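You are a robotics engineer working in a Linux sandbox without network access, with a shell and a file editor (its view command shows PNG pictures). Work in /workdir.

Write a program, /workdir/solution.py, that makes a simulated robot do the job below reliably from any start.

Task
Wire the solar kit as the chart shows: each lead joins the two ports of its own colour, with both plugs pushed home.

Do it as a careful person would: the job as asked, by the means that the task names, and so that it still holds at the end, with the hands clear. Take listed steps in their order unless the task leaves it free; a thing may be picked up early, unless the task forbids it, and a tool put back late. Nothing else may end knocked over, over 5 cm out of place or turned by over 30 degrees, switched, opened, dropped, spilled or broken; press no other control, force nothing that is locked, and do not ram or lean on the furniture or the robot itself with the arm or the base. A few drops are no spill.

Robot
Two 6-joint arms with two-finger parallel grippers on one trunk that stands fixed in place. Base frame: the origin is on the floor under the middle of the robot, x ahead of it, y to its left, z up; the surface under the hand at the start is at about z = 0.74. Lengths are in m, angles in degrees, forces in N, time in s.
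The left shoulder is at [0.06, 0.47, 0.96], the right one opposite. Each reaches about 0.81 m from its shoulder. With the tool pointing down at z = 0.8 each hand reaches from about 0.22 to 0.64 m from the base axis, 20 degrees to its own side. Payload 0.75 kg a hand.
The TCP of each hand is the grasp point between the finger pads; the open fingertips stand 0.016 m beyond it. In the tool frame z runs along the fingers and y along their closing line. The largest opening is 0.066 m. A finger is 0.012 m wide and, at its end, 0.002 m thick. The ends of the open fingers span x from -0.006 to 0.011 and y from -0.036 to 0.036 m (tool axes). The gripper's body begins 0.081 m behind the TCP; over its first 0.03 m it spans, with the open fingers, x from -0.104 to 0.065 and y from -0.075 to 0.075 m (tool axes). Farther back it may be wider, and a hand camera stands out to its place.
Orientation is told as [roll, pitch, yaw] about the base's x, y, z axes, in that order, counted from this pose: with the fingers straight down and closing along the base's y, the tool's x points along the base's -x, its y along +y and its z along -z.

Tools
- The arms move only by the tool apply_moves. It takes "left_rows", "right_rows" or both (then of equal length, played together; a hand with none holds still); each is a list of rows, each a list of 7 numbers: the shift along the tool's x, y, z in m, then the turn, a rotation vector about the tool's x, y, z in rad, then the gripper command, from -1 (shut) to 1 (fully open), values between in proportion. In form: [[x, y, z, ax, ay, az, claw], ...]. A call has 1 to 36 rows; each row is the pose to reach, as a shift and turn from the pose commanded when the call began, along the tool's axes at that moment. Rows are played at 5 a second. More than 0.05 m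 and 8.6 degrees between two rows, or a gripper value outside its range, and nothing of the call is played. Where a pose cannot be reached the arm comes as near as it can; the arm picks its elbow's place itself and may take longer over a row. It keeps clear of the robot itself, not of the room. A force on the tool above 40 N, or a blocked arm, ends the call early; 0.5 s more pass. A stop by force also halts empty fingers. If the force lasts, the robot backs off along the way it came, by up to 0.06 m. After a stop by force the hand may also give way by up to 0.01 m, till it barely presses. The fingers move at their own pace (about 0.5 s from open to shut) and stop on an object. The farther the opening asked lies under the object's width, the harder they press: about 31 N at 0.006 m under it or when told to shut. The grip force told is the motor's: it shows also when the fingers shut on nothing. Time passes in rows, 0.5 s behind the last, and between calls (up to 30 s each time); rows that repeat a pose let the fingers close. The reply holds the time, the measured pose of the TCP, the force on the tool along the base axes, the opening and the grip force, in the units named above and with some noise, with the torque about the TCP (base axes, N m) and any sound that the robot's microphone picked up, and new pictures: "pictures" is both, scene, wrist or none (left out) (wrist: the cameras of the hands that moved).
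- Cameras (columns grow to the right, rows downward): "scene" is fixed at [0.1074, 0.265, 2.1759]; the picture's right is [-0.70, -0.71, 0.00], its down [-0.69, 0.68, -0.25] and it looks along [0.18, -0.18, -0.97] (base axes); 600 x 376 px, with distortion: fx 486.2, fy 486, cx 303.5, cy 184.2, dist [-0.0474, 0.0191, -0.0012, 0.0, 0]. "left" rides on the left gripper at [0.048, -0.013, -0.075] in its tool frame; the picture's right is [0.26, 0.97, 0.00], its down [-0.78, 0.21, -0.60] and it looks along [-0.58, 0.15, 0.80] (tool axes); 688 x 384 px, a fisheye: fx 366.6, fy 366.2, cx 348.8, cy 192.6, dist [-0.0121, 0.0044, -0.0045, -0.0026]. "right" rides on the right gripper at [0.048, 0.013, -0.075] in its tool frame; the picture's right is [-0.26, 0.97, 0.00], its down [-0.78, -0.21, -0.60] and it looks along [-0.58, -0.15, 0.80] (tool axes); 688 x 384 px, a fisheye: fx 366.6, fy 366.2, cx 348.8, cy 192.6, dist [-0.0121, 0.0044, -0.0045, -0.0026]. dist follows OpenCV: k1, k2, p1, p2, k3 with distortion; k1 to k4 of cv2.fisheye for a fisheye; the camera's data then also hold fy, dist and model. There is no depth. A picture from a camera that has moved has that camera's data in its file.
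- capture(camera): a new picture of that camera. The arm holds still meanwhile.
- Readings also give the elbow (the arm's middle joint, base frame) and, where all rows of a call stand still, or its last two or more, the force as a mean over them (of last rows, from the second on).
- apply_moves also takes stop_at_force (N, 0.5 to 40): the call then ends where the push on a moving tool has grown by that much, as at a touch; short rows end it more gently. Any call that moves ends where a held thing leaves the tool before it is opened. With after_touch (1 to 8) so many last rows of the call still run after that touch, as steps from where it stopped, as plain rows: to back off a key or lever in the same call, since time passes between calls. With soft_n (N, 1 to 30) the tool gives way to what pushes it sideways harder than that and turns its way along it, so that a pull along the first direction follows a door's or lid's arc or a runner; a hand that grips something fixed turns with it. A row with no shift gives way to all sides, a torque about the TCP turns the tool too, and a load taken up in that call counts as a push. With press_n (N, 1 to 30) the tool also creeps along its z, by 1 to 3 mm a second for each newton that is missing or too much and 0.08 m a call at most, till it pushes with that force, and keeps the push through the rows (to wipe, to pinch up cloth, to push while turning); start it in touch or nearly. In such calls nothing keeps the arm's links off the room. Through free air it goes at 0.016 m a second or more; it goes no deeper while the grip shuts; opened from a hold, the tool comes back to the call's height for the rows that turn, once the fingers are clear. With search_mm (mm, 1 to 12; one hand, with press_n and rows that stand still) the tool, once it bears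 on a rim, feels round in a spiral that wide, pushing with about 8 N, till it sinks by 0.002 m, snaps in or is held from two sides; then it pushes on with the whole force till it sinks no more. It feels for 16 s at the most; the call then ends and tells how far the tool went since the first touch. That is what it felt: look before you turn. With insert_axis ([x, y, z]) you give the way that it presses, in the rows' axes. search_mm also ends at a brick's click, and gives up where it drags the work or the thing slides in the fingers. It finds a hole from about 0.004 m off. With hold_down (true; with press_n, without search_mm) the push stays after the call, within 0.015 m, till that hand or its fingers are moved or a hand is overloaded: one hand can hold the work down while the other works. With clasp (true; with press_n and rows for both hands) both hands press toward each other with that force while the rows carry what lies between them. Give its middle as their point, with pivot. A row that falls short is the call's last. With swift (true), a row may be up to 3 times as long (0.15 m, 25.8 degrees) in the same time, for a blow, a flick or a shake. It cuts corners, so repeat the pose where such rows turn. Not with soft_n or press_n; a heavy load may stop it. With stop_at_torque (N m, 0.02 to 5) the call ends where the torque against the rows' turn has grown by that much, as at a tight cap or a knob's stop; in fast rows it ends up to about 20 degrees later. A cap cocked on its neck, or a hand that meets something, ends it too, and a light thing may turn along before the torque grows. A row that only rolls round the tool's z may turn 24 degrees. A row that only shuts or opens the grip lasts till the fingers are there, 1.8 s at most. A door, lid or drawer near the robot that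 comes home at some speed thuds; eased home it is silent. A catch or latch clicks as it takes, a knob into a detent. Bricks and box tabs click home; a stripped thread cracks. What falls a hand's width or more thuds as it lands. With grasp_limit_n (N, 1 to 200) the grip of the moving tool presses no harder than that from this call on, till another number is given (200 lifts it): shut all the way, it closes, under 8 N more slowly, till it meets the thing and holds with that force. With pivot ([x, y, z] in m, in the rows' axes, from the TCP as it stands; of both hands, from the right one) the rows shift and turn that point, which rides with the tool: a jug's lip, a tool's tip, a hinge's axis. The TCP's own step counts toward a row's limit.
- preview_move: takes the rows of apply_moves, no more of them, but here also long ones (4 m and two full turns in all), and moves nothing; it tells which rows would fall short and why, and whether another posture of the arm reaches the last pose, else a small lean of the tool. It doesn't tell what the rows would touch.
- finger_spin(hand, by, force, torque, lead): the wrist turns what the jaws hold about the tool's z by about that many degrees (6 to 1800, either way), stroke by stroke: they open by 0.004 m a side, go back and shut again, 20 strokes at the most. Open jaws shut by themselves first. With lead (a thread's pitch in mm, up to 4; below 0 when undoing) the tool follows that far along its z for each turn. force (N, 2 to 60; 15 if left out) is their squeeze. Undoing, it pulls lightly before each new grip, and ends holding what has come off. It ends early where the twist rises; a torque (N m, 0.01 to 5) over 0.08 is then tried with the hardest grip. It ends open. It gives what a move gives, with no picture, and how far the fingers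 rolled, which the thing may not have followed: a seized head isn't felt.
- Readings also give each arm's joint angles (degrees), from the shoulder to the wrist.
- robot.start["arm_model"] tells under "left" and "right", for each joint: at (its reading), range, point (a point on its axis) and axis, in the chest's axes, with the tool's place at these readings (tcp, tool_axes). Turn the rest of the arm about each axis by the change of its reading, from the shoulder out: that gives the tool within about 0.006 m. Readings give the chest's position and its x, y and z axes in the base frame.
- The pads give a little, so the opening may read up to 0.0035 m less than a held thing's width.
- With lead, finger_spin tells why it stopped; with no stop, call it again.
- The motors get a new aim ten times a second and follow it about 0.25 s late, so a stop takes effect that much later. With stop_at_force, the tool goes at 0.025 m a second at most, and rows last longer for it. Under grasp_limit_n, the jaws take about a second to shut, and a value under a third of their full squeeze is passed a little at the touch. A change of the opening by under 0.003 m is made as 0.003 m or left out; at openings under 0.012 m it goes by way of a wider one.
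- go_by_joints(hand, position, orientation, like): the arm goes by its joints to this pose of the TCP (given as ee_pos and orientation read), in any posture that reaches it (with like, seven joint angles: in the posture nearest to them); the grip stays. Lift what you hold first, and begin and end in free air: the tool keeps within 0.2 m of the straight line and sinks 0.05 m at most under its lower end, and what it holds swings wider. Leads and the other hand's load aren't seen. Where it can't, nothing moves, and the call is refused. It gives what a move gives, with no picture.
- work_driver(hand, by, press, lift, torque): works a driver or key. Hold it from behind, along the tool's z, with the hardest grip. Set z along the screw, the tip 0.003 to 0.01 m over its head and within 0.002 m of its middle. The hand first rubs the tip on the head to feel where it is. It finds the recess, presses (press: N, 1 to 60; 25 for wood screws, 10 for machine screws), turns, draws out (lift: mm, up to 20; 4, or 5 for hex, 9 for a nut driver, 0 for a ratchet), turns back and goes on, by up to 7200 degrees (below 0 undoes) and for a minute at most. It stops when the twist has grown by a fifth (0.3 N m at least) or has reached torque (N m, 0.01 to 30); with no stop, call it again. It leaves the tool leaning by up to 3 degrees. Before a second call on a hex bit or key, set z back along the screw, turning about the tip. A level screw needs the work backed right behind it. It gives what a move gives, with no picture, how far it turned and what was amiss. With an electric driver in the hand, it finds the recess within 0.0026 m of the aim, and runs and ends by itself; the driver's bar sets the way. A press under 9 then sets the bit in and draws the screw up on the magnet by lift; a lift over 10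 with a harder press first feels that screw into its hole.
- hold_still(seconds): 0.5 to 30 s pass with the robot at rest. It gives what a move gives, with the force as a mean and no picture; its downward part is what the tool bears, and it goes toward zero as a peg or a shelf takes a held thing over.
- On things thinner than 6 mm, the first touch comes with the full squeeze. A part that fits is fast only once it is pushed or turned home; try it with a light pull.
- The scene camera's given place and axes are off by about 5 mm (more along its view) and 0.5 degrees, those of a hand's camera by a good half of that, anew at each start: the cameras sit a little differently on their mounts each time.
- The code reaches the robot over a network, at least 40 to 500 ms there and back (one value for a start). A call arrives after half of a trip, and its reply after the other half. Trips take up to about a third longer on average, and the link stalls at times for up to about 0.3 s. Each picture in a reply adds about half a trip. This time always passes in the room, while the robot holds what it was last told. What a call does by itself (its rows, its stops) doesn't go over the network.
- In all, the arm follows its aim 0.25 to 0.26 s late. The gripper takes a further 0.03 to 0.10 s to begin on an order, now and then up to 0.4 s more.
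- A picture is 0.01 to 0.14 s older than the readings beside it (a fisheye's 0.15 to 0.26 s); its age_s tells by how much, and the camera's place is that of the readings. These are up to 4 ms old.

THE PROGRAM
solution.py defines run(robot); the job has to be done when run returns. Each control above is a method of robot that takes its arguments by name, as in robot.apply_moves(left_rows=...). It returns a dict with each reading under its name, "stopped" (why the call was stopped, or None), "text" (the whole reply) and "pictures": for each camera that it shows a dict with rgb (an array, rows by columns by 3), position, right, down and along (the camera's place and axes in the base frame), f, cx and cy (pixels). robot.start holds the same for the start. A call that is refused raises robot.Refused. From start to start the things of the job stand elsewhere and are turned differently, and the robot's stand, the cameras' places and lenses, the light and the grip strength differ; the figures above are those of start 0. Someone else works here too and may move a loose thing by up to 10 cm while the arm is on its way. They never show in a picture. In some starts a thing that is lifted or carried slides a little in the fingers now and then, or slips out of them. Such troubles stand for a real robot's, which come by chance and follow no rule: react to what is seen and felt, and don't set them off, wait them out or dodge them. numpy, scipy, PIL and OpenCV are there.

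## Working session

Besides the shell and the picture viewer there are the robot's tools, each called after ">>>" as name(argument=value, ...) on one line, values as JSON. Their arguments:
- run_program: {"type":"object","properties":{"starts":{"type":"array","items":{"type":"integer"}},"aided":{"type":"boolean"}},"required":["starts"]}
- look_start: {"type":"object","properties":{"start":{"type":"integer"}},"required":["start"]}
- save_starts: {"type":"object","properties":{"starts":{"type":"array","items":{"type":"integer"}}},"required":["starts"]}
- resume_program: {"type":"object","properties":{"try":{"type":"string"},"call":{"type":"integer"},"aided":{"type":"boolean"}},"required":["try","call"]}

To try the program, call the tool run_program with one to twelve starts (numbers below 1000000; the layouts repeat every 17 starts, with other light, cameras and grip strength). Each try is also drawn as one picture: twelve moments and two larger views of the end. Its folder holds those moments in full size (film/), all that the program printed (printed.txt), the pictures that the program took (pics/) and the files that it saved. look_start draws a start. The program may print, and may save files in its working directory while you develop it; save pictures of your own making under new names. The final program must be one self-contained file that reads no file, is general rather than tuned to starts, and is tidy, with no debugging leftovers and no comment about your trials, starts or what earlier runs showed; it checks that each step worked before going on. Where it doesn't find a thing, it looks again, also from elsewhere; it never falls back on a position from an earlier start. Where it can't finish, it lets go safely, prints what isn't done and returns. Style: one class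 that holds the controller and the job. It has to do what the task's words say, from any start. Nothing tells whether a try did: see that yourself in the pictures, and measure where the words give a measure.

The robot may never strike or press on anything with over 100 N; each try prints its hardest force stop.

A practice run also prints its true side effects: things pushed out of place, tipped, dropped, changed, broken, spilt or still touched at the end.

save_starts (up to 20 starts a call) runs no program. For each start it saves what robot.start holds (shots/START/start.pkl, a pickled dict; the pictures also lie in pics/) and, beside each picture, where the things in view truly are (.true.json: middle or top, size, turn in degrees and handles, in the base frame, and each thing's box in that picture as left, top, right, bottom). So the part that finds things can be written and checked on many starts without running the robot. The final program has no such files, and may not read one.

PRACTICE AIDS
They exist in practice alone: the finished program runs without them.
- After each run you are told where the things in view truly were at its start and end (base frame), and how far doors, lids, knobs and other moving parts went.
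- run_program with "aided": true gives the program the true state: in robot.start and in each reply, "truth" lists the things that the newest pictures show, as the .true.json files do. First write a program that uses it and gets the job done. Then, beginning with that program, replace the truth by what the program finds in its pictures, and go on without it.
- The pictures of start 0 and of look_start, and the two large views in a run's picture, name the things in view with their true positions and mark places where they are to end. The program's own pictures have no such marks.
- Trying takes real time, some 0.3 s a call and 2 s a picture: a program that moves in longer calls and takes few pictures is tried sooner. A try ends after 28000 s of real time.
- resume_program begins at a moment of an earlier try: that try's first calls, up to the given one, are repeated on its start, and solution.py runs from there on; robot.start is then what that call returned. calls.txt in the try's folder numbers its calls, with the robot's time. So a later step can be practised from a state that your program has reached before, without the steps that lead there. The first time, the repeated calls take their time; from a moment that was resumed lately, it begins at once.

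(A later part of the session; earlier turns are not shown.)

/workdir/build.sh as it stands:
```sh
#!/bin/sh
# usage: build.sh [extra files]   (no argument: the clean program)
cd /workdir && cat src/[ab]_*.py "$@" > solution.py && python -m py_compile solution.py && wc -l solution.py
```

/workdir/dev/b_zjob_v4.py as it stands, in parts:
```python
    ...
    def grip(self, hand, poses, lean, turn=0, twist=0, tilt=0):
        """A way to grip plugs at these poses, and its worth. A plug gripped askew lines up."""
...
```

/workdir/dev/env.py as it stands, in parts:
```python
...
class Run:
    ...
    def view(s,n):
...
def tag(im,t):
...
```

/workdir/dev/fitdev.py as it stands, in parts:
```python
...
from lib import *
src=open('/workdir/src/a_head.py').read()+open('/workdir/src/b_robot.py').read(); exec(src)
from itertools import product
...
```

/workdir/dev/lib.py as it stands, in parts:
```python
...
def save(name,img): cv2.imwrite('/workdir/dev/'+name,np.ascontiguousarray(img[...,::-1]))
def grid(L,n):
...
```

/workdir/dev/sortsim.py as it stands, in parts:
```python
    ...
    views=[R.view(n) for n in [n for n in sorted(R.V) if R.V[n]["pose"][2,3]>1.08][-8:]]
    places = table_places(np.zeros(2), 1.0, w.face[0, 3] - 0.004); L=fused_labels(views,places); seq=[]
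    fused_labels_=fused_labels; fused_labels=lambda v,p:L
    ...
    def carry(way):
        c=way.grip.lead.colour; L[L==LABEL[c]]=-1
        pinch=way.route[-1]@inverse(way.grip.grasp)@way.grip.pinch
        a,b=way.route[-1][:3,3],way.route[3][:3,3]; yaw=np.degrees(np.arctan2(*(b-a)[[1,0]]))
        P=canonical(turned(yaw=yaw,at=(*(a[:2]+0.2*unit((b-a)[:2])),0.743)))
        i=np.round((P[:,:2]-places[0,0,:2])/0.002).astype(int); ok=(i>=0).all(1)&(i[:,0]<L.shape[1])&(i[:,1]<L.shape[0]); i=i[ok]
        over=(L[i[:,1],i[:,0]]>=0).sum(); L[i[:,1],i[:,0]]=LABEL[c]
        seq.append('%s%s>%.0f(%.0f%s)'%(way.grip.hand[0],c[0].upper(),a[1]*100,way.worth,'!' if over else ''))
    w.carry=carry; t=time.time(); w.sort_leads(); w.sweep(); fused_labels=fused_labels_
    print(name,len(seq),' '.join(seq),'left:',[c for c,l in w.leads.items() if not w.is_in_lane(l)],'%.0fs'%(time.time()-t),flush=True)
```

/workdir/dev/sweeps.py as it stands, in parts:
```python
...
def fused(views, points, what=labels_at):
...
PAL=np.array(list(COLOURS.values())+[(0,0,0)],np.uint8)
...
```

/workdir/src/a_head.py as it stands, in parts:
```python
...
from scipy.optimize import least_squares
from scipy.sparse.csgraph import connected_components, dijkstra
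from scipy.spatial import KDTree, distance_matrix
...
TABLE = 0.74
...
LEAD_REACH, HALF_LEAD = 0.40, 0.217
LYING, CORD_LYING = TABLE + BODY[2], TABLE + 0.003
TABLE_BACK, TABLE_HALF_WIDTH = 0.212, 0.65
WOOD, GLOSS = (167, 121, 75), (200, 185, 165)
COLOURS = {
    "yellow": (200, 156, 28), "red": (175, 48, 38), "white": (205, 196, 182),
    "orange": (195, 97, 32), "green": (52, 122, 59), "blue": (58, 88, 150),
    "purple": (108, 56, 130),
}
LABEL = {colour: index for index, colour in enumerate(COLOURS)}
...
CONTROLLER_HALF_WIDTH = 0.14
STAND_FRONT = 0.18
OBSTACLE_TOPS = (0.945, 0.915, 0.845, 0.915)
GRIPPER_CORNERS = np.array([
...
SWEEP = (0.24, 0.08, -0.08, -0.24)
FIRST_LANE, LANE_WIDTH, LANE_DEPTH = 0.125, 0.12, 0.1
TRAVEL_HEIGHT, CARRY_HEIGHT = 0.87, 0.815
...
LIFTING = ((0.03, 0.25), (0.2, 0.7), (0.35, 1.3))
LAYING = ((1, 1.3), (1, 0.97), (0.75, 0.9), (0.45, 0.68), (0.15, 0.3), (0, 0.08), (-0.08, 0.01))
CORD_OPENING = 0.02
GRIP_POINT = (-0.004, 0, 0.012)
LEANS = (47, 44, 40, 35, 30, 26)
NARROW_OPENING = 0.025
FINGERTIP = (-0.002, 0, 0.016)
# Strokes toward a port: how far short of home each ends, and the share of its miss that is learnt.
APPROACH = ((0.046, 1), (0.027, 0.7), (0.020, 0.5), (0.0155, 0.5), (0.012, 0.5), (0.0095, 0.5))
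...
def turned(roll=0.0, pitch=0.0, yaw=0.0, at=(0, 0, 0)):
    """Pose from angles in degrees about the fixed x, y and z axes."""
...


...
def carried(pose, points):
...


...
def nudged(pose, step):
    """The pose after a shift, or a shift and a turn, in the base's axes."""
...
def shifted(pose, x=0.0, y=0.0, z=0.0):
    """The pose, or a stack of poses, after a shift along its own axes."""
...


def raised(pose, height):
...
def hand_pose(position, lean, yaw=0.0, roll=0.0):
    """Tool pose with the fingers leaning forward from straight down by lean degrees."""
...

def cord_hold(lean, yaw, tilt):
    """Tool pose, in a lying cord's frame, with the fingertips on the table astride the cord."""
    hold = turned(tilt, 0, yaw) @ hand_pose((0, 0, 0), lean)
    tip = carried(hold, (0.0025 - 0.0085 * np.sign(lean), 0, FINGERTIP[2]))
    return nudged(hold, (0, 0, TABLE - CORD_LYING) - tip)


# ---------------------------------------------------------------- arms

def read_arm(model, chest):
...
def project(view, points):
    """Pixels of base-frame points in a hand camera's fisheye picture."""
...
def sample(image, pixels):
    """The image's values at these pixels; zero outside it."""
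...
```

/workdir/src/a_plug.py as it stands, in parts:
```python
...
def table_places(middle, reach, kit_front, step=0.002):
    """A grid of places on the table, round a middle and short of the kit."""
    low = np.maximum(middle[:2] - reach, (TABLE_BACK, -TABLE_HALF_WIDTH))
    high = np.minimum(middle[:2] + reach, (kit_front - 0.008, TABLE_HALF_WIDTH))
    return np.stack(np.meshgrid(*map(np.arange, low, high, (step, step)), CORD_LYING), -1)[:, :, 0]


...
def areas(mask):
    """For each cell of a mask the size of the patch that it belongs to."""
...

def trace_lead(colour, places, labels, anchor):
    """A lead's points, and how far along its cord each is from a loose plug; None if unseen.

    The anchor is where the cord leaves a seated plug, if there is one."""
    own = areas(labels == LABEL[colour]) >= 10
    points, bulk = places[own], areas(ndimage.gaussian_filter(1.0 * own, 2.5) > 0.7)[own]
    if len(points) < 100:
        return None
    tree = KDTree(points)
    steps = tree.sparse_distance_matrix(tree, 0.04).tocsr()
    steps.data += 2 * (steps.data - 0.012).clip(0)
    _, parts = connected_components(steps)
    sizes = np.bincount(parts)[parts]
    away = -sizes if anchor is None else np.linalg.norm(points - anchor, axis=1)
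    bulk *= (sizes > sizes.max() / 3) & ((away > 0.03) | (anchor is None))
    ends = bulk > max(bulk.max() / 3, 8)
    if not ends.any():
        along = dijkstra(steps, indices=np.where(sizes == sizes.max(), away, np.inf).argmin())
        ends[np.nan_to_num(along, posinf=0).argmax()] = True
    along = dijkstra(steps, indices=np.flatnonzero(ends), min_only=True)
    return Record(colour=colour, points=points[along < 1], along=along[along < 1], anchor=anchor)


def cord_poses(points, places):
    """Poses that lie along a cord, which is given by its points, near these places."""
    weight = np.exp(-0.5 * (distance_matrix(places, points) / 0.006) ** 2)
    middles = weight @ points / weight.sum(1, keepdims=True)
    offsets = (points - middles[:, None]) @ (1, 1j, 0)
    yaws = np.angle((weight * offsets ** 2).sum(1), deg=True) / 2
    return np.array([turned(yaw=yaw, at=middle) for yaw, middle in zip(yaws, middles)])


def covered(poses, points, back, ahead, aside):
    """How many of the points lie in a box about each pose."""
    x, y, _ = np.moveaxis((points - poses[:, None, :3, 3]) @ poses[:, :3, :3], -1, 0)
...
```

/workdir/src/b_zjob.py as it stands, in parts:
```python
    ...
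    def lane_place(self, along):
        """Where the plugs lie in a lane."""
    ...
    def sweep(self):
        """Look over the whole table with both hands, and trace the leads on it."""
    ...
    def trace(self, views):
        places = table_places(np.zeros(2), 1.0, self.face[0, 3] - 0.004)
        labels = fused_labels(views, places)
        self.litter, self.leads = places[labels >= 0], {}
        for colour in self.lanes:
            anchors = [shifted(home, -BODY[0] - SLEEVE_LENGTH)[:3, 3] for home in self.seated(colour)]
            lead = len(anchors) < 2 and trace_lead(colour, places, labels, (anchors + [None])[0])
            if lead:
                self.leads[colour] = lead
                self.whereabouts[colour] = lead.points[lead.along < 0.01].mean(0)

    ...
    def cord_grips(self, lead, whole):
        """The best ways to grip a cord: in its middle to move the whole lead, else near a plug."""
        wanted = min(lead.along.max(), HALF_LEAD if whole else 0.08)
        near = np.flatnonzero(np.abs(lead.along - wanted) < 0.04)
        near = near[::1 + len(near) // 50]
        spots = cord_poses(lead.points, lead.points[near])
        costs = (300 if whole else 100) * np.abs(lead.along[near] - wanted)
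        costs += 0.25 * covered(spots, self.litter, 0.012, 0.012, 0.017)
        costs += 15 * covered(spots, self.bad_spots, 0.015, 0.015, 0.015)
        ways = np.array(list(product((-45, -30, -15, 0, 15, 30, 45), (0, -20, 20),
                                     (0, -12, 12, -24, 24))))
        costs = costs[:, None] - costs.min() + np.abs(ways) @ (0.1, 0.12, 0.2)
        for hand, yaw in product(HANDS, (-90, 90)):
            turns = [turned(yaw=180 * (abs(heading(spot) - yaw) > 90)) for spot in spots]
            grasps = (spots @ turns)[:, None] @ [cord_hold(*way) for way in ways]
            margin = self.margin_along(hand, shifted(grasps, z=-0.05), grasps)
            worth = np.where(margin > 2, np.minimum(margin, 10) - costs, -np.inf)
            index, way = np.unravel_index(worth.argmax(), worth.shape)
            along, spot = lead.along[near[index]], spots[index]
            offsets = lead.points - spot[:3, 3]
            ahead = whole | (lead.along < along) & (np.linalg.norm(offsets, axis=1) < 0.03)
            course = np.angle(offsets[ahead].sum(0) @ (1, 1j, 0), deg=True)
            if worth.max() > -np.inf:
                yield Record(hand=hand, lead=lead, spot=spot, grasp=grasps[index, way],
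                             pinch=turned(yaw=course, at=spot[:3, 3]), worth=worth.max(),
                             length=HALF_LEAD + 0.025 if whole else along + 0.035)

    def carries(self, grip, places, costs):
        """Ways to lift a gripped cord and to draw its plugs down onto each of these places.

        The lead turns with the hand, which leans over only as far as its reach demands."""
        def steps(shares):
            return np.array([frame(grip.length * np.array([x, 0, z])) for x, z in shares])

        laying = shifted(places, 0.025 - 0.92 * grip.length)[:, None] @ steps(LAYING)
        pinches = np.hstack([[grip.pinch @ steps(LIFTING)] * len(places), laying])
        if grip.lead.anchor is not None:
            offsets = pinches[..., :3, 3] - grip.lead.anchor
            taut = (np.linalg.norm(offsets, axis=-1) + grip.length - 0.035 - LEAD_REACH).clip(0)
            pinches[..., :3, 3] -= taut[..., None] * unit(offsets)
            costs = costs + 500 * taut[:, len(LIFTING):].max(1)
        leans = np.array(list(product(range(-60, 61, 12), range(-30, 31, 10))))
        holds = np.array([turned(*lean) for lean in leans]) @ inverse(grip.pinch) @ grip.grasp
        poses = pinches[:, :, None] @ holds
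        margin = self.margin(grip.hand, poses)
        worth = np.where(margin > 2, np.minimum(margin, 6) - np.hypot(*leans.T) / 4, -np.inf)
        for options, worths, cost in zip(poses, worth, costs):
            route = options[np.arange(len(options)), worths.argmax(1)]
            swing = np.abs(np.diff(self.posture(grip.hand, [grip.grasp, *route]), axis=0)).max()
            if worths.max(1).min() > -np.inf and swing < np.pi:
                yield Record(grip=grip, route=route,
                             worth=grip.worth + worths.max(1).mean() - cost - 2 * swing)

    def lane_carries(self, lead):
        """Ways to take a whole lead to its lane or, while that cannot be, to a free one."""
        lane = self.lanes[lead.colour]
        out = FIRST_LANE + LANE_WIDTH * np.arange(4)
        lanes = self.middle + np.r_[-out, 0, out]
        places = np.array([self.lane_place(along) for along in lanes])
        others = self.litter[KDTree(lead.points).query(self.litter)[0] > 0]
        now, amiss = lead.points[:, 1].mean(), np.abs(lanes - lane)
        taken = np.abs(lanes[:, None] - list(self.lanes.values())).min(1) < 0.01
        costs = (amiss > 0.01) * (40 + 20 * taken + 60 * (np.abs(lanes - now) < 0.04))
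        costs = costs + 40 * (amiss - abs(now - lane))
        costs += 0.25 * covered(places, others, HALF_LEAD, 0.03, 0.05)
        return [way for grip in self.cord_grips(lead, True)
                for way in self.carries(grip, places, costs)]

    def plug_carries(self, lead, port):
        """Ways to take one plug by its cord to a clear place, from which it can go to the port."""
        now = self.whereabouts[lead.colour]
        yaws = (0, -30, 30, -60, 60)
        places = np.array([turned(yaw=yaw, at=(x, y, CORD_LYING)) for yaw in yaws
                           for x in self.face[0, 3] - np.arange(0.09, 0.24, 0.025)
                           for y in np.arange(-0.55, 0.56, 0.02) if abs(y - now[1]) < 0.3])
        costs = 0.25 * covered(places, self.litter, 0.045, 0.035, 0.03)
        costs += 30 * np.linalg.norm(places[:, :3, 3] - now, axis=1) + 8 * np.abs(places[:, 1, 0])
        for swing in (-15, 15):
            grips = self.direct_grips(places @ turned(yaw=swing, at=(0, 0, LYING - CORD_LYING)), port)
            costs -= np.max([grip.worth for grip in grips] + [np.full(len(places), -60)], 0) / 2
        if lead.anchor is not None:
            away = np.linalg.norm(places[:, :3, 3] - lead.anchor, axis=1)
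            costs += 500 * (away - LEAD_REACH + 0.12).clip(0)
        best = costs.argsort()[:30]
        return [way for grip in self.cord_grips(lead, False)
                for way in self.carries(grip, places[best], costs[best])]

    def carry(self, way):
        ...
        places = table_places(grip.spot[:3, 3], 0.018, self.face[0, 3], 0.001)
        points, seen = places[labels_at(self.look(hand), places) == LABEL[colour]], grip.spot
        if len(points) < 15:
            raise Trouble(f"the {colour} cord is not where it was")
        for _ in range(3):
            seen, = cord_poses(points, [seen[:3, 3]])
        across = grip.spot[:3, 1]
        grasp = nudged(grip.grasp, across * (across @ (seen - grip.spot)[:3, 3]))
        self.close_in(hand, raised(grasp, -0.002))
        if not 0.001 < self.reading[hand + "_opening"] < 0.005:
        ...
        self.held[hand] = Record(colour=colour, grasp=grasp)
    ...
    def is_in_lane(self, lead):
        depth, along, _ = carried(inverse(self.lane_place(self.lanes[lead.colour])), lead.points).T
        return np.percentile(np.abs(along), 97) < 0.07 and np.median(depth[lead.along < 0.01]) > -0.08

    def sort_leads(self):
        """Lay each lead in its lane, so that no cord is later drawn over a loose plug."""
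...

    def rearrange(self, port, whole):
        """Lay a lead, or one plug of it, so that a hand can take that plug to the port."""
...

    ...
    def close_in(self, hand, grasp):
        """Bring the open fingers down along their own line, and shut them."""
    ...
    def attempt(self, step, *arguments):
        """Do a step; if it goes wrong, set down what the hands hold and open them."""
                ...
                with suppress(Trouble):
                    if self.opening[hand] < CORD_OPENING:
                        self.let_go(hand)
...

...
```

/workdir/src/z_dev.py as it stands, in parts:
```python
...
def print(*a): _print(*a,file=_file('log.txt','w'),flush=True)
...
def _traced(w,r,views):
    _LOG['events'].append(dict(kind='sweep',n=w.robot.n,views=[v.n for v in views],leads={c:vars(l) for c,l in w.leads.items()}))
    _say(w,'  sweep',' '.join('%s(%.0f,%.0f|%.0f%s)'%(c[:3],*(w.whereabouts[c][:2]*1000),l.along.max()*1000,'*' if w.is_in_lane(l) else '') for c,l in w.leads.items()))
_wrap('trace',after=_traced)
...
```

View /workdir/dev/o.png

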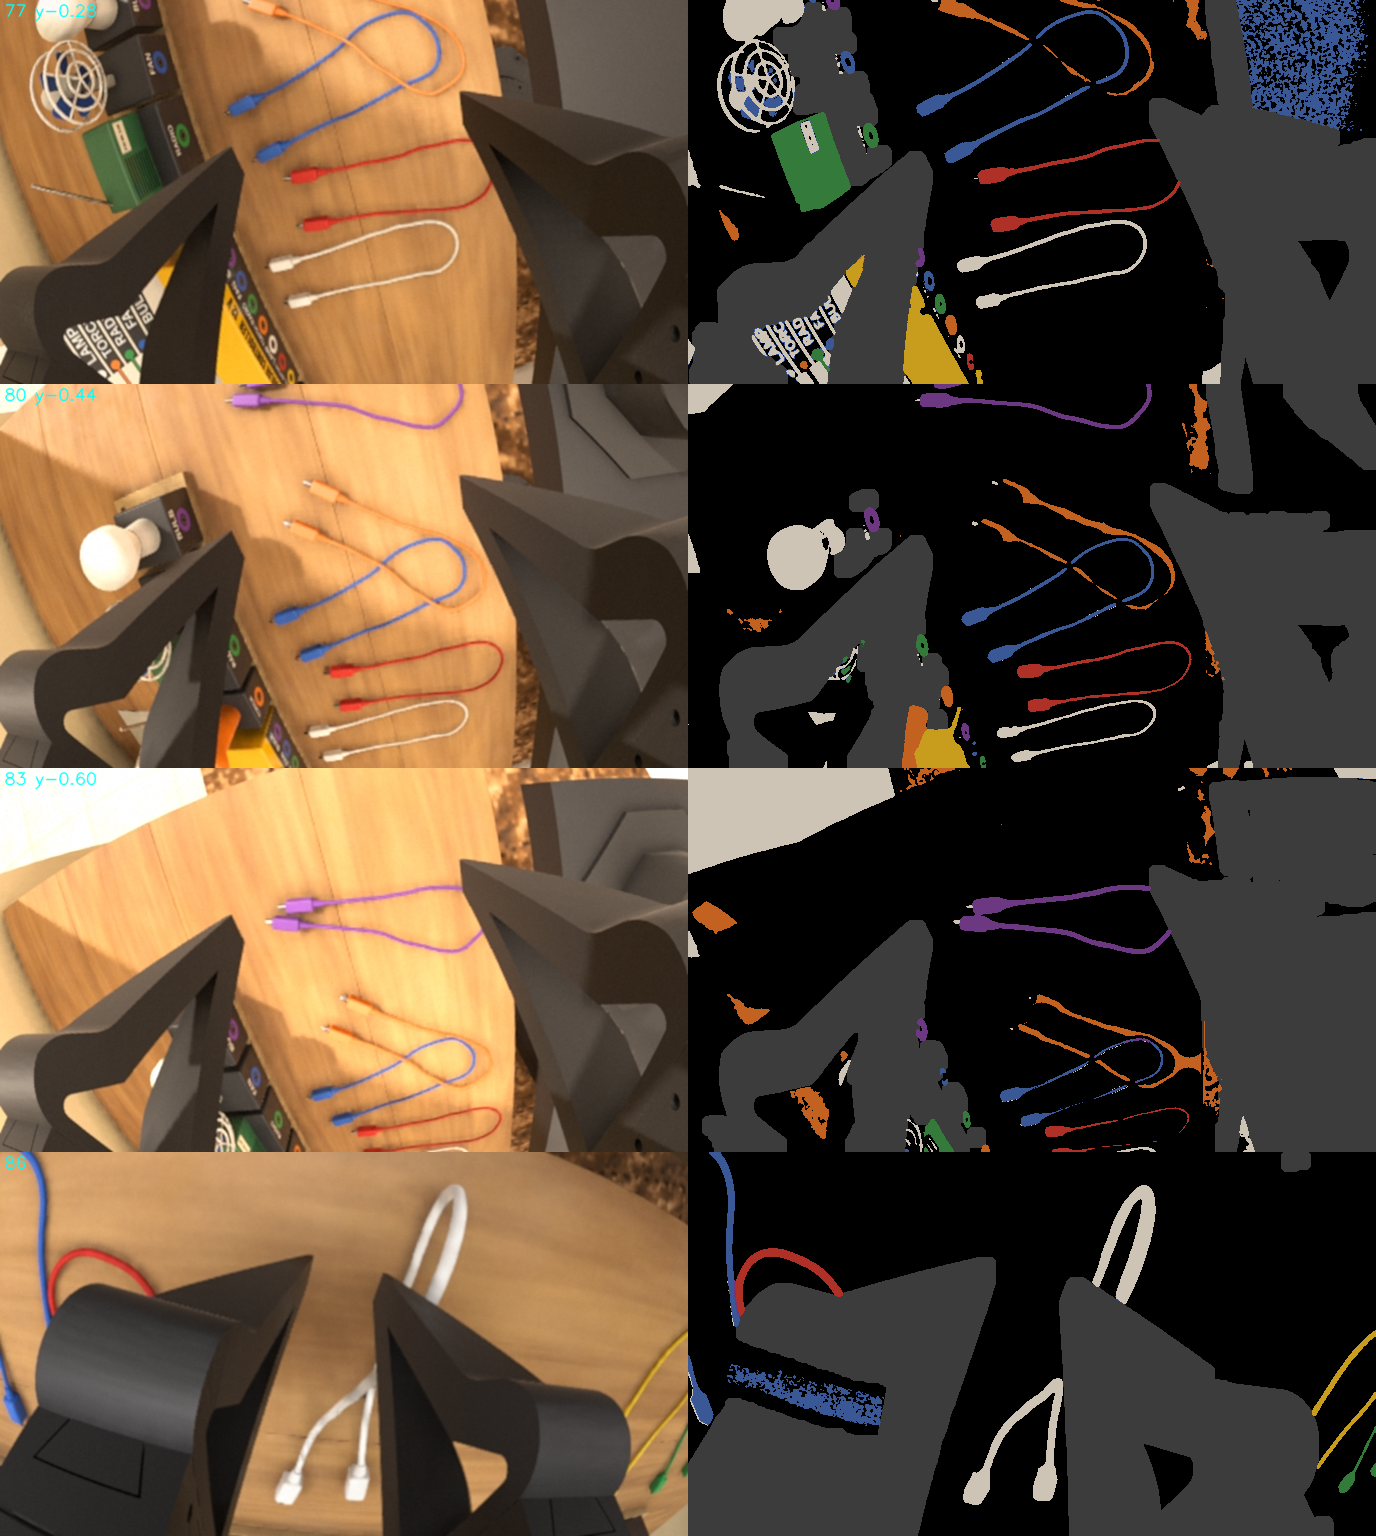

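```bash
cd /workdir && python - <<'EOF'
s=open('src/a_head.py').read()
a=s.index("def cord_hold("); b=s.index("# ---------------------------------------------------------------- arms")
s=s[:a]+'''def cord_hold(lean, yaw, tilt):
    """Tool pose, in a lying cord's frame, with the fingertips on the table astride the cord."""
    hold = turned(tilt, 0, yaw) @ hand_pose((0, 0, 0), lean)
    tip = carried(hold, np.add(FINGERTIP, (FINGER_WIDTH * (0.5 + 0.5 * np.sign(lean)), 0, 0)))
    lower_finger = abs(hold[2, 1]) * (CORD_OPENING / 2 + FINGER_THICKNESS)
    return nudged(hold, (0, 0, TABLE - CORD_LYING + lower_finger) - tip)


'''+s[b:]
s=s.replace("TABLE_BACK, TABLE_HALF_WIDTH = 0.212, 0.65","TABLE_DEPTH, TABLE_HALF_WIDTH = 0.326, 0.65")
s=s.replace("STAND_FRONT = 0.18\n","STAND_FRONT = 0.183\n")
s=s.replace("LANE_DEPTH = 0.125, 0.12, 0.1","LANE_DEPTH = 0.125, 0.12, 0.085")
s=s.replace("LAYING = ((1, 1.3), (1, 0.97), (0.75, 0.9), (0.45, 0.68), (0.15, 0.3), (0, 0.08), (-0.08, 0.01))",
            "LAYING = ((1, 1.25), (1, 0.92), (0.75, 0.85), (0.45, 0.63), (0.15, 0.25), (0, 0.04), (-0.07, 0))")
s=s.replace("CORD_OPENING = 0.02\n","CORD_OPENING = 0.016\n")
s=s.replace("FINGERTIP = (-0.002, 0, 0.016)\n","FINGERTIP, FINGER_WIDTH, FINGER_THICKNESS = (-0.002, 0, 0.016), 0.012, 0.0025\n")
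open('src/a_head.py','w').write(s)

s=open('src/a_plug.py').read()
s=s.replace("(TABLE_BACK, -TABLE_HALF_WIDTH))","(kit_front - TABLE_DEPTH, -TABLE_HALF_WIDTH))").replace("(kit_front - 0.008, TABLE_HALF_WIDTH)","(kit_front - 0.01, TABLE_HALF_WIDTH)")
a=s.index("def trace_lead("); b=s.index("def cord_poses(")
s=s[:a]+'''def trace_lead(colour, places, labels, anchor):
    """A lead's points, how far along its cord each is from a loose plug, and what lies on it.

    The anchor is where the cord leaves a seated plug, if there is one. None if it is not seen."""
    own = areas(labels == LABEL[colour]) >= 10
    points, bulk = places[own], areas(ndimage.gaussian_filter(1.0 * own, 2.5) > 0.7)[own]
    if len(points) < 100:
        return None
    tree = KDTree(points)
    steps = tree.sparse_distance_matrix(tree, 0.04).tocsr()
    steps.data += 2 * (steps.data - 0.012).clip(0)
    _, parts = connected_components(steps)
    sizes = np.bincount(parts)[parts]
    away = 1.0 * sizes if anchor is None else np.linalg.norm(points - anchor, axis=1)

    def walk(starts):
        return np.nan_to_num(dijkstra(steps, indices=starts, min_only=True), posinf=np.nan)

    # The plugs are the far ends of a cord that is spread out, else its thick parts.
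    along = walk(np.nanargmax(walk(np.where(sizes == sizes.max(), away, np.inf).argmin())))
    ends = (along < 0.03) | (along > np.nanmax(along) - 0.03) & (anchor is None)
    bulk *= (sizes > sizes.max() / 3) & (away > 0.03)
    if np.nanmax(along) < 0.37 and bulk.max() > 8:
        ends = bulk > bulk.max() / 3
    along = walk(np.flatnonzero(ends))
    first, second = (points[index] for index in minimum_spanning_tree(steps).nonzero())
    gaps = (first + second)[np.linalg.norm(first - second, axis=1) > 0.005] / 2
    cells = np.round((gaps - places[0, 0]) / (places[1, 1, 0] - places[0, 0, 0])).astype(int)
    over = labels[cells[:, 1], cells[:, 0]]
    return Record(colour=colour, points=points[along < 1], along=along[along < 1], anchor=anchor,
                  under={name for name in COLOURS if LABEL[name] in over} - {colour})


'''+s[b:]
open('src/a_plug.py','w').write(s)
s=open('src/a_head.py').read()
s=s.replace("import connected_components, dijkstra","import connected_components, dijkstra, minimum_spanning_tree")
open('src/a_head.py','w').write(s)

s=open('src/b_zjob.py').read()
s=s.replace("places = table_places(np.zeros(2), 1.0, self.face[0, 3] - 0.004)","places = table_places(np.zeros(2), 1.0, self.face[0, 3])")
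s=s.replace('''        wanted = min(lead.along.max(), HALF_LEAD if whole else 0.08)
        near = np.flatnonzero(np.abs(lead.along - wanted) < 0.04)
''','''        amiss = np.abs(lead.along - (HALF_LEAD if whole else 0.08))
        near = np.flatnonzero(amiss < amiss.min() + 0.05)
''')
s=s.replace("costs = (300 if whole else 100) * np.abs(lead.along[near] - wanted)","costs = (300 if whole else 100) * amiss[near]")
s=s.replace('''        ways = np.array(list(product((-45, -30, -15, 0, 15, 30, 45), (0, -20, 20),
                                     (0, -12, 12, -24, 24))))
        costs = costs[:, None] - costs.min() + np.abs(ways) @ (0.1, 0.12, 0.2)
''','''        ways = np.array(list(product(range(-45, 46, 15), (0, -15, 15, -30, 30), (0, -12, 12))))
        costs = costs[:, None] - costs.min() + np.abs(ways) @ (0.08, 0.12, 0.3)
''')
s=s.replace("laying = shifted(places, 0.025 - 0.92 * grip.length)[:, None] @ steps(LAYING)","laying = shifted(places, 0.025 - 0.92 * grip.length, 0, 0.012)[:, None] @ steps(LAYING)")
s=s.replace("self.close_in(hand, raised(grasp, -0.002))","self.close_in(hand, raised(grasp, -0.001))")
s=s.replace("costs += 0.25 * covered(places, others, HALF_LEAD, 0.03, 0.05)","costs += 0.6 * covered(places, others, HALF_LEAD, 0.03, 0.045)")
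s=s.replace("np.percentile(np.abs(along), 97) < 0.07 and","np.percentile(np.abs(along), 95) < 0.07 and")
a=s.index("    def sort_leads("); b=s.index("    def rearrange(")
s=s[:a]+'''    def in_the_way(self, lead):
        """The colours of the leads that lie on this one or in its lane."""
        lane = self.lane_place(self.lanes[lead.colour])[None]
        return lead.under | {other.colour for other in self.leads.values() if other is not lead
                             and covered(lane, other.points, HALF_LEAD, 0.03, 0.045) > 30}

    def sort_leads(self):
        """Lay each lead in its lane, so that no cord is later drawn over a loose plug.

        Leads on top go first, since a lead that is lifted drags along what lies on it."""
        tries = dict.fromkeys(self.lanes, 0)
        for _ in range(3 * len(self.lanes)):
            self.sweep()
            waiting = [lead for lead in self.leads.values()
                       if tries[lead.colour] < 5 and not self.is_in_lane(lead)]
            jams = [self.in_the_way(lead) for lead in waiting]
            urge = {lead.colour: sum(16 / len(jam) for jam in jams if lead.colour in jam)
                    - 80 * bool(lead.under) - 8 * tries[lead.colour] for lead in waiting}
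            ways = [way for lead in waiting for way in self.lane_carries(lead)]
            if not ways:
                break
            way = max(ways, key=lambda way: way.worth + urge[way.grip.lead.colour])
            tries[way.grip.lead.colour] += 1
            self.attempt(self.carry, way)

'''+s[b:]
s=s.replace("if self.opening[hand] < CORD_OPENING:","if self.opening[hand] < CORD_OPENING:")
open('src/b_zjob.py','w').write(s)
s=open('dev/sortsim.py').read()
s=s.replace("w.face[0, 3] - 0.004","w.face[0, 3]").replace("'!' if over else ''","'!'*bool(over)+'u'*len(way.grip.lead.under)")
s=s.replace("    w.carry=carry;","    w.sweep(); print('   ',{c[0]:''.join(u[0] for u in l.under) for c,l in w.leads.items() if l.under},[round(l.along.max()*1000) for l in w.leads.values()]); w.carry=carry;")
open('dev/sortsim.py','w').write(s)
s=open('src/z_dev.py').read()
s=s.replace("'*' if w.is_in_lane(l) else '')","'*'*bool(w.is_in_lane(l))+''.join('<'+u[0] for u in l.under))")
open('src/z_dev.py','w').write(s)
EOF
(python dev/sortsim.py 017_start4 017_start11 017_start26 017_start32 017_start29 > /tmp/a.txt 2>&1 &  python dev/sortsim.py 017_start36 017_start27 017_start30 017_start14 017_start33 > /tmp/b.txt 2>&1; wait); cat /tmp/a.txt /tmp/b.txt; python dev/sweeps.py 017_start{4,11,26,32,29,36,27,30,14,33}; python - <<'EOF'
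import cv2,numpy as np
im=cv2.imread('/workdir/dev/o.png'); h=im.shape[0]//2; w=im.shape[1]//2
cv2.imwrite('/workdir/dev/o.png',np.hstack([im[:h,:w],im[h:,:w]]))
EOF
```

```text
    {'g': 'y', 'y': 'g'} [181, 222, 220, 218, 222, 218, 189]
017_start4 13 rP>-49(33) lW>13(20) rO>0(-28) rB>-36(19) lR>49(-27) rO>-12(18) lR>0(-29) lR>49(-27) lR>0(-29) lR>49(-27) lG>0(-17u) lY>37(16) rG>-25(22) left: ['red'] 36s
    {'o': 'b', 'w': 'r', 'g': 'y', 'r': 'w', 'y': 'gp', 'p': 'y'} [220, 218, 219, 222, 220, 222, 219]
017_start11 14 rB>-25(-52) rO>-37(-44) rP>-49(17u) rW>12(16u) lR>49(-23) rO>-13(22) rB>-37(18) lR>-0(-30) lR>48(-29) lR>-0(-30) lR>48(-29) lG>-1(-25u) lY>36(16) rG>-25(23) left: ['red'] 40s
    {'w': 'p', 'p': 'w'} [204, 217, 220, 220, 221, 220, 217]
017_start26 9 lG>48(-31) lY>37(18) lR>25(26) rO>-12(-2) rB>-36(8) rP>-49(28u) lW>13(17) lG>0(-11) rG>-25(22) left: [] 25s
    {'w': 'r'} [218, 216, 219, 217, 220, 219, 220]
017_start32 11 rO>-36(-42) rP>-49(32) lR>13(-40) rO>-13(20) rB>-36(18) lG>49(-31) lY>37(17) lR>24(18) lW>13(15) lG>0(-10) rG>-25(22) left: [] 31s
    {'w': 'pr', 'y': 'p'} [178, 217, 221, 218, 221, 224, 218]
017_start29 9 rP>-49(17) lR>49(-25) lW>13(7) rO>-13(-9) rB>-36(19) lG>0(-14) lY>37(17) rG>-24(22) lR>25(21) left: [] 26s
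    {'g': 'y', 'b': 'r', 'y': 'g'} [215, 216, 223, 219, 224, 218, 219]
017_start36 16 rP>-50(32) lW>12(15) rR>-1(-28) rO>-12(-43) rB>-37(19) lR>48(-28) lR>-0(-31) lR>48(-29) lR>-0(-31) lY>48(-28u) lG>24(-41) lY>36(17) lG>48(-36) lG>24(-39) lG>48(-36) lG>24(-39) left: ['green', 'red'] 39s
    {'p': 'y'} [220, 203, 204, 218, 222, 215, 219]
017_start27 11 lR>48(-24) rO>-12(23) rB>-37(15) lG>36(-51) lY>24(-54) rP>-49(31) lW>13(10) lG>0(-16) lY>37(17) lR>25(21) rG>-24(22) left: [] 33s
    {'o': 'b', 'p': 'w'} [223, 214, 220, 219, 196, 217, 220]
017_start30 11 lG>48(-36) lY>36(14!) lR>24(26) lW>0(-34) rP>-49(35) lW>13(17) rB>-1(-42) rO>-13(22) rB>-37(27) lG>0(-10) rG>-25(23) left: [] 31s
    {'g': 'y', 'y': 'g'} [219, 223, 221, 219, 202, 220, 218]
017_start14 17 rO>-37(-44) rP>-49(31) lW>13(17) rR>1(-23) rO>-12(-2) rB>-36(15) lR>49(-28) lR>0(-29) lR>49(-28) lR>0(-31) lY>48(-31u) lG>25(-42) lY>37(18) lG>49(-36) lG>25(-38) lG>49(-36) lG>25(-38) left: ['green', 'red'] 41s
    {'y': 'p', 'p': 'y'} [218, 220, 210, 219, 179, 218, 223]
017_start33 12 lR>49(-25) rO>-13(21) rB>-37(16) rP>-48(34u) lY>24(-44) lW>13(16) lY>0(-39) lR>25(21) lG>48(-36) lY>37(27) lG>0(-11) rG>-24(21) left: [] 33s
```

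View /workdir/dev/o.png

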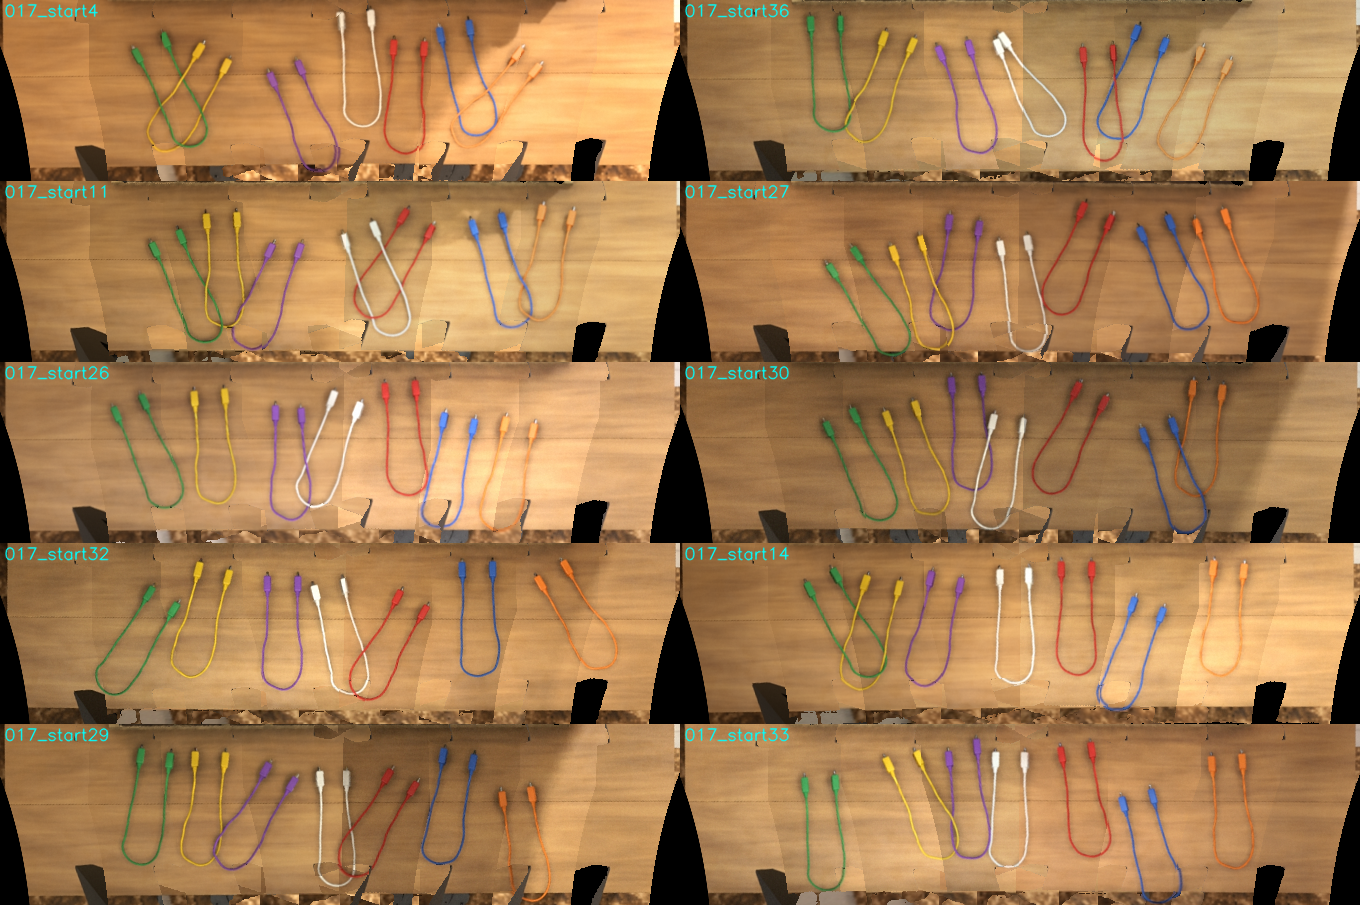

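```bash
cd /workdir && cat > dev/t.py <<'EOF'
exec(open('/workdir/dev/sweeps.py').read().split("if __name__")[0])
L=[]
for name,y in (('017_start4',0.32),('017_start11',0.24),('017_start11',-0.08),('017_start26',0.07),('017_start14',0.32),('017_start33',0.17)):
    R=Run(name); views=[R.view(n) for n in [n for n in sorted(R.V) if R.V[n]["pose"][2,3]>1.08][-8:]]
    X,Y=np.meshgrid(np.arange(0.42,0.2,-0.0006),np.arange(y+0.09,y-0.09,-0.0006),indexing='ij'); P=np.stack([X,Y,np.full_like(X,0.744)],-1)
    lab,near=fused(views,P); im=np.where(np.isnan(lab)[...,None],60,PAL[np.nan_to_num(lab).astype(int)]).astype(np.uint8)
    rgb=np.take_along_axis(np.array([sample(v.rgb,project(v,P)) for v in views]),near[None,...,None],0)[0].clip(0,255).astype(np.uint8)
    L+=[tag(rgb,name),im]
save('o.png',grid(L,6))
EOF
python dev/t.py
```

```text
(no output)
```

View /workdir/dev/o.png

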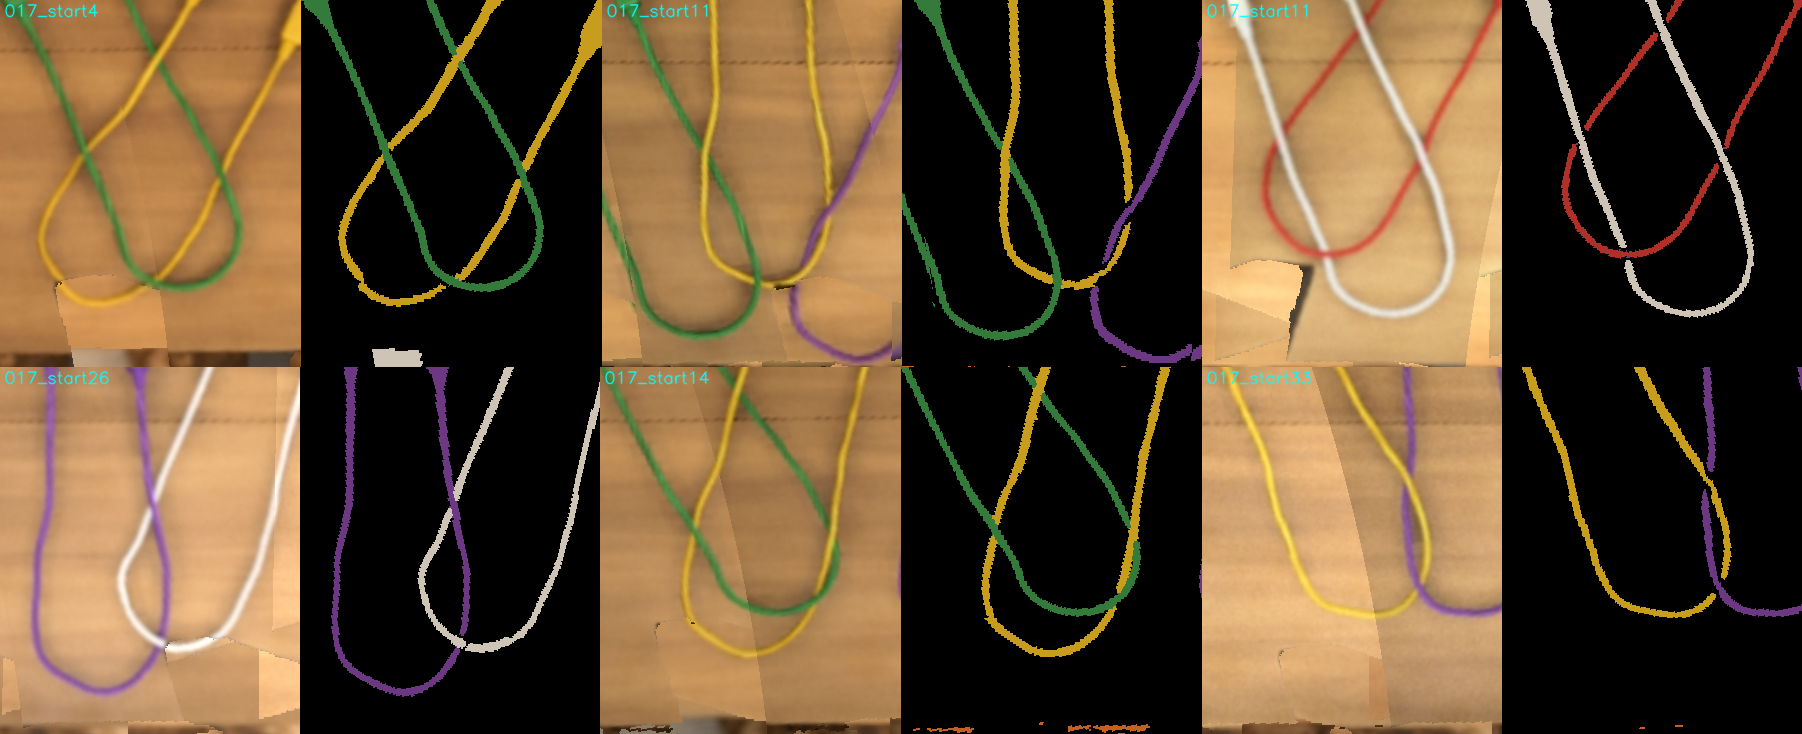

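```bash
cd /workdir && python - <<'EOF'
s=open('src/a_plug.py').read()
s=s.replace('''    over = labels[cells[:, 1], cells[:, 0]]
    return Record(colour=colour, points=points[along < 1], along=along[along < 1], anchor=anchor,
                  under={name for name in COLOURS if LABEL[name] in over} - {colour})
''','''    over = labels[cells[:, 1], cells[:, 0]]
    return Record(colour=colour, points=points[along < 1], along=along[along < 1], anchor=anchor,
                  buried=gaps[(over >= 0) & (over != LABEL[colour])])
''').replace("how far along its cord each is from a loose plug, and what lies on it.","how far along its cord each is from a loose plug, and where it is buried.")
open('src/a_plug.py','w').write(s)
s=open('src/b_zjob.py').read()
s=s.replace('''        costs += 15 * covered(spots, self.bad_spots, 0.015, 0.015, 0.015)
''','''        costs += 15 * covered(spots, self.bad_spots, 0.015, 0.015, 0.015)
        costs += 500 * (0.045 - distance_matrix(spots[:, :3, 3], lead.buried)).clip(0).sum(1)
''')
a=s.index("    def lane_carries("); b=s.index("    def plug_carries(")
s=s[:a]+'''    def lane_carries(self, lead, urge=0):
        """Ways to take a whole lead to its lane or, while that cannot be, to a free one."""
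        lane = self.lanes[lead.colour]
        out = FIRST_LANE + LANE_WIDTH * np.arange(4)
        lanes = self.middle + np.r_[-out, 0, out]
        places = np.array([self.lane_place(along) for along in lanes])
        others = self.litter[KDTree(lead.points).query(self.litter)[0] > 0]
        now, amiss = lead.points[:, 1].mean(), np.abs(lanes - lane)
        taken = np.abs(lanes[:, None] - list(self.lanes.values())).min(1) < 0.01
        costs = (amiss > 0.01) * (90 - urge + 30 * taken + 60 * (np.abs(lanes - now) < 0.04))
        costs = costs + 40 * (amiss - abs(now - lane)) + 15 * len(lead.buried)
        costs += 0.5 * covered(places, others, HALF_LEAD, 0.03, 0.045)
        return [way for grip in self.cord_grips(lead, True)
                for way in self.carries(grip, places, costs)]

'''+s[b:]
a=s.index("    def in_the_way("); b=s.index("    def rearrange(")
s=s[:a]+'''    def in_the_way(self, lead):
        """The colours of the other leads that lie in this one's lane."""
        lane = self.lane_place(self.lanes[lead.colour])[None]
        return [other.colour for other in self.leads.values()
                if other is not lead and covered(lane, other.points, HALF_LEAD, 0.03, 0.045) > 30]

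    def sort_leads(self):
        """Lay each lead in its lane, so that no cord is later drawn over a loose plug."""
        tries = dict.fromkeys(self.lanes, 0)
        for _ in range(3 * len(self.lanes)):
            self.sweep()
            waiting = [lead for lead in self.leads.values()
                       if tries[lead.colour] < 5 and not self.is_in_lane(lead)]
            jams = [self.in_the_way(lead) for lead in waiting]
            ways = [way for lead in waiting for way in self.lane_carries(
                lead, max([50 / len(jam) ** 0.5 for jam in jams if lead.colour in jam] + [0]))]
            if not ways:
                break
            way = max(ways, key=lambda way: way.worth - 5 * tries[way.grip.lead.colour])
            tries[way.grip.lead.colour] += 1
            self.attempt(self.carry, way)

'''+s[b:]
open('src/b_zjob.py','w').write(s)
s=open('dev/sortsim.py').read()
s=s.replace("len(way.grip.lead.under)","len(way.grip.lead.buried)").replace("print('   ',{c[0]:''.join(u[0] for u in l.under) for c,l in w.leads.items() if l.under},[round(l.along.max()*1000) for l in w.leads.values()]);","")
open('dev/sortsim.py','w').write(s)
s=open('src/z_dev.py').read()
s=s.replace("''.join('<'+u[0] for u in l.under)","'<'*len(l.buried)")
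open('src/z_dev.py','w').write(s)
EOF
(python dev/sortsim.py 017_start4 017_start11 017_start26 017_start32 017_start29 > /tmp/a.txt 2>&1 &  python dev/sortsim.py 017_start36 017_start27 017_start30 017_start14 017_start33 > /tmp/b.txt 2>&1; wait); cat /tmp/a.txt /tmp/b.txt
```

```text
017_start4 10 rP>-49(33) lW>13(20) lR>1(-26) rO>-12(19) rB>-36(19) lG>49(-49u) lY>37(16) lR>25(23) lG>0(-61) rG>-24(24) left: [] 30s
017_start11 10 lG>48(-54u) lY>36(1u) lR>25(-42uuu) rW>-1(-28!) rO>-13(9u) rP>-49(17) rB>-37(14) lW>12(18) lG>-0(-61) rG>-25(22) left: [] 31s
017_start26 8 rP>-49(12u) lW>13(17) lG>-0(-15) lY>37(18) lR>25(26) rO>-12(1) rB>-36(11) rG>-24(22) left: [] 27s
017_start32 9 lG>49(-31) lY>37(16!) lR>25(24) rO>-12(25) rP>-49(32) rB>-36(18) lW>13(15) lG>0(-60) rG>-25(22) left: [] 29s
017_start29 9 rP>-49(17) lW>13(-5u) lY>49(-28) lR>25(23) rO>-13(-4) rB>-36(19) lG>0(-14) rG>-24(22) lY>37(17) left: [] 28s
017_start36 8 rP>-50(32) lW>12(15) lG>-1(-28u) lY>36(17) lR>24(17) rO>-12(-33) rB>-37(19) rG>-25(22) left: [] 25s
017_start27 9 lR>48(-24) rO>-12(23) rB>-37(15) rP>-49(-6uu) lW>13(-54!) lG>-0(-22) rG>-25(23) lY>36(-22uu) lR>25(21) left: [] 29s
017_start30 9 rP>-49(2uu) lR>49(-23) rO>-13(-8uu) rB>-37(15) lW>13(-66!) lG>-0(-22) rG>-25(23) lY>36(-15uu) lR>25(21) left: [] 29s
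017_start14 9 lR>49(-39) rO>-13(4) rP>-49(31) lW>13(17) rB>-36(15) lG>-0(-44uu) rG>-25(23) lY>37(15) lR>25(21) left: [] 32s
017_start33 12 lR>49(-25) rO>-13(21) rP>-48(19u) rB>-37(16) lY>24(-54) lW>13(16) lY>0(-39) lR>25(21) lG>48(-36) lY>37(27) lG>0(-61) rG>-24(21) left: [] 37s
```

```bash
cd /workdir && ./build.sh src/z_dev.py
```

```text
1627 solution.py
```

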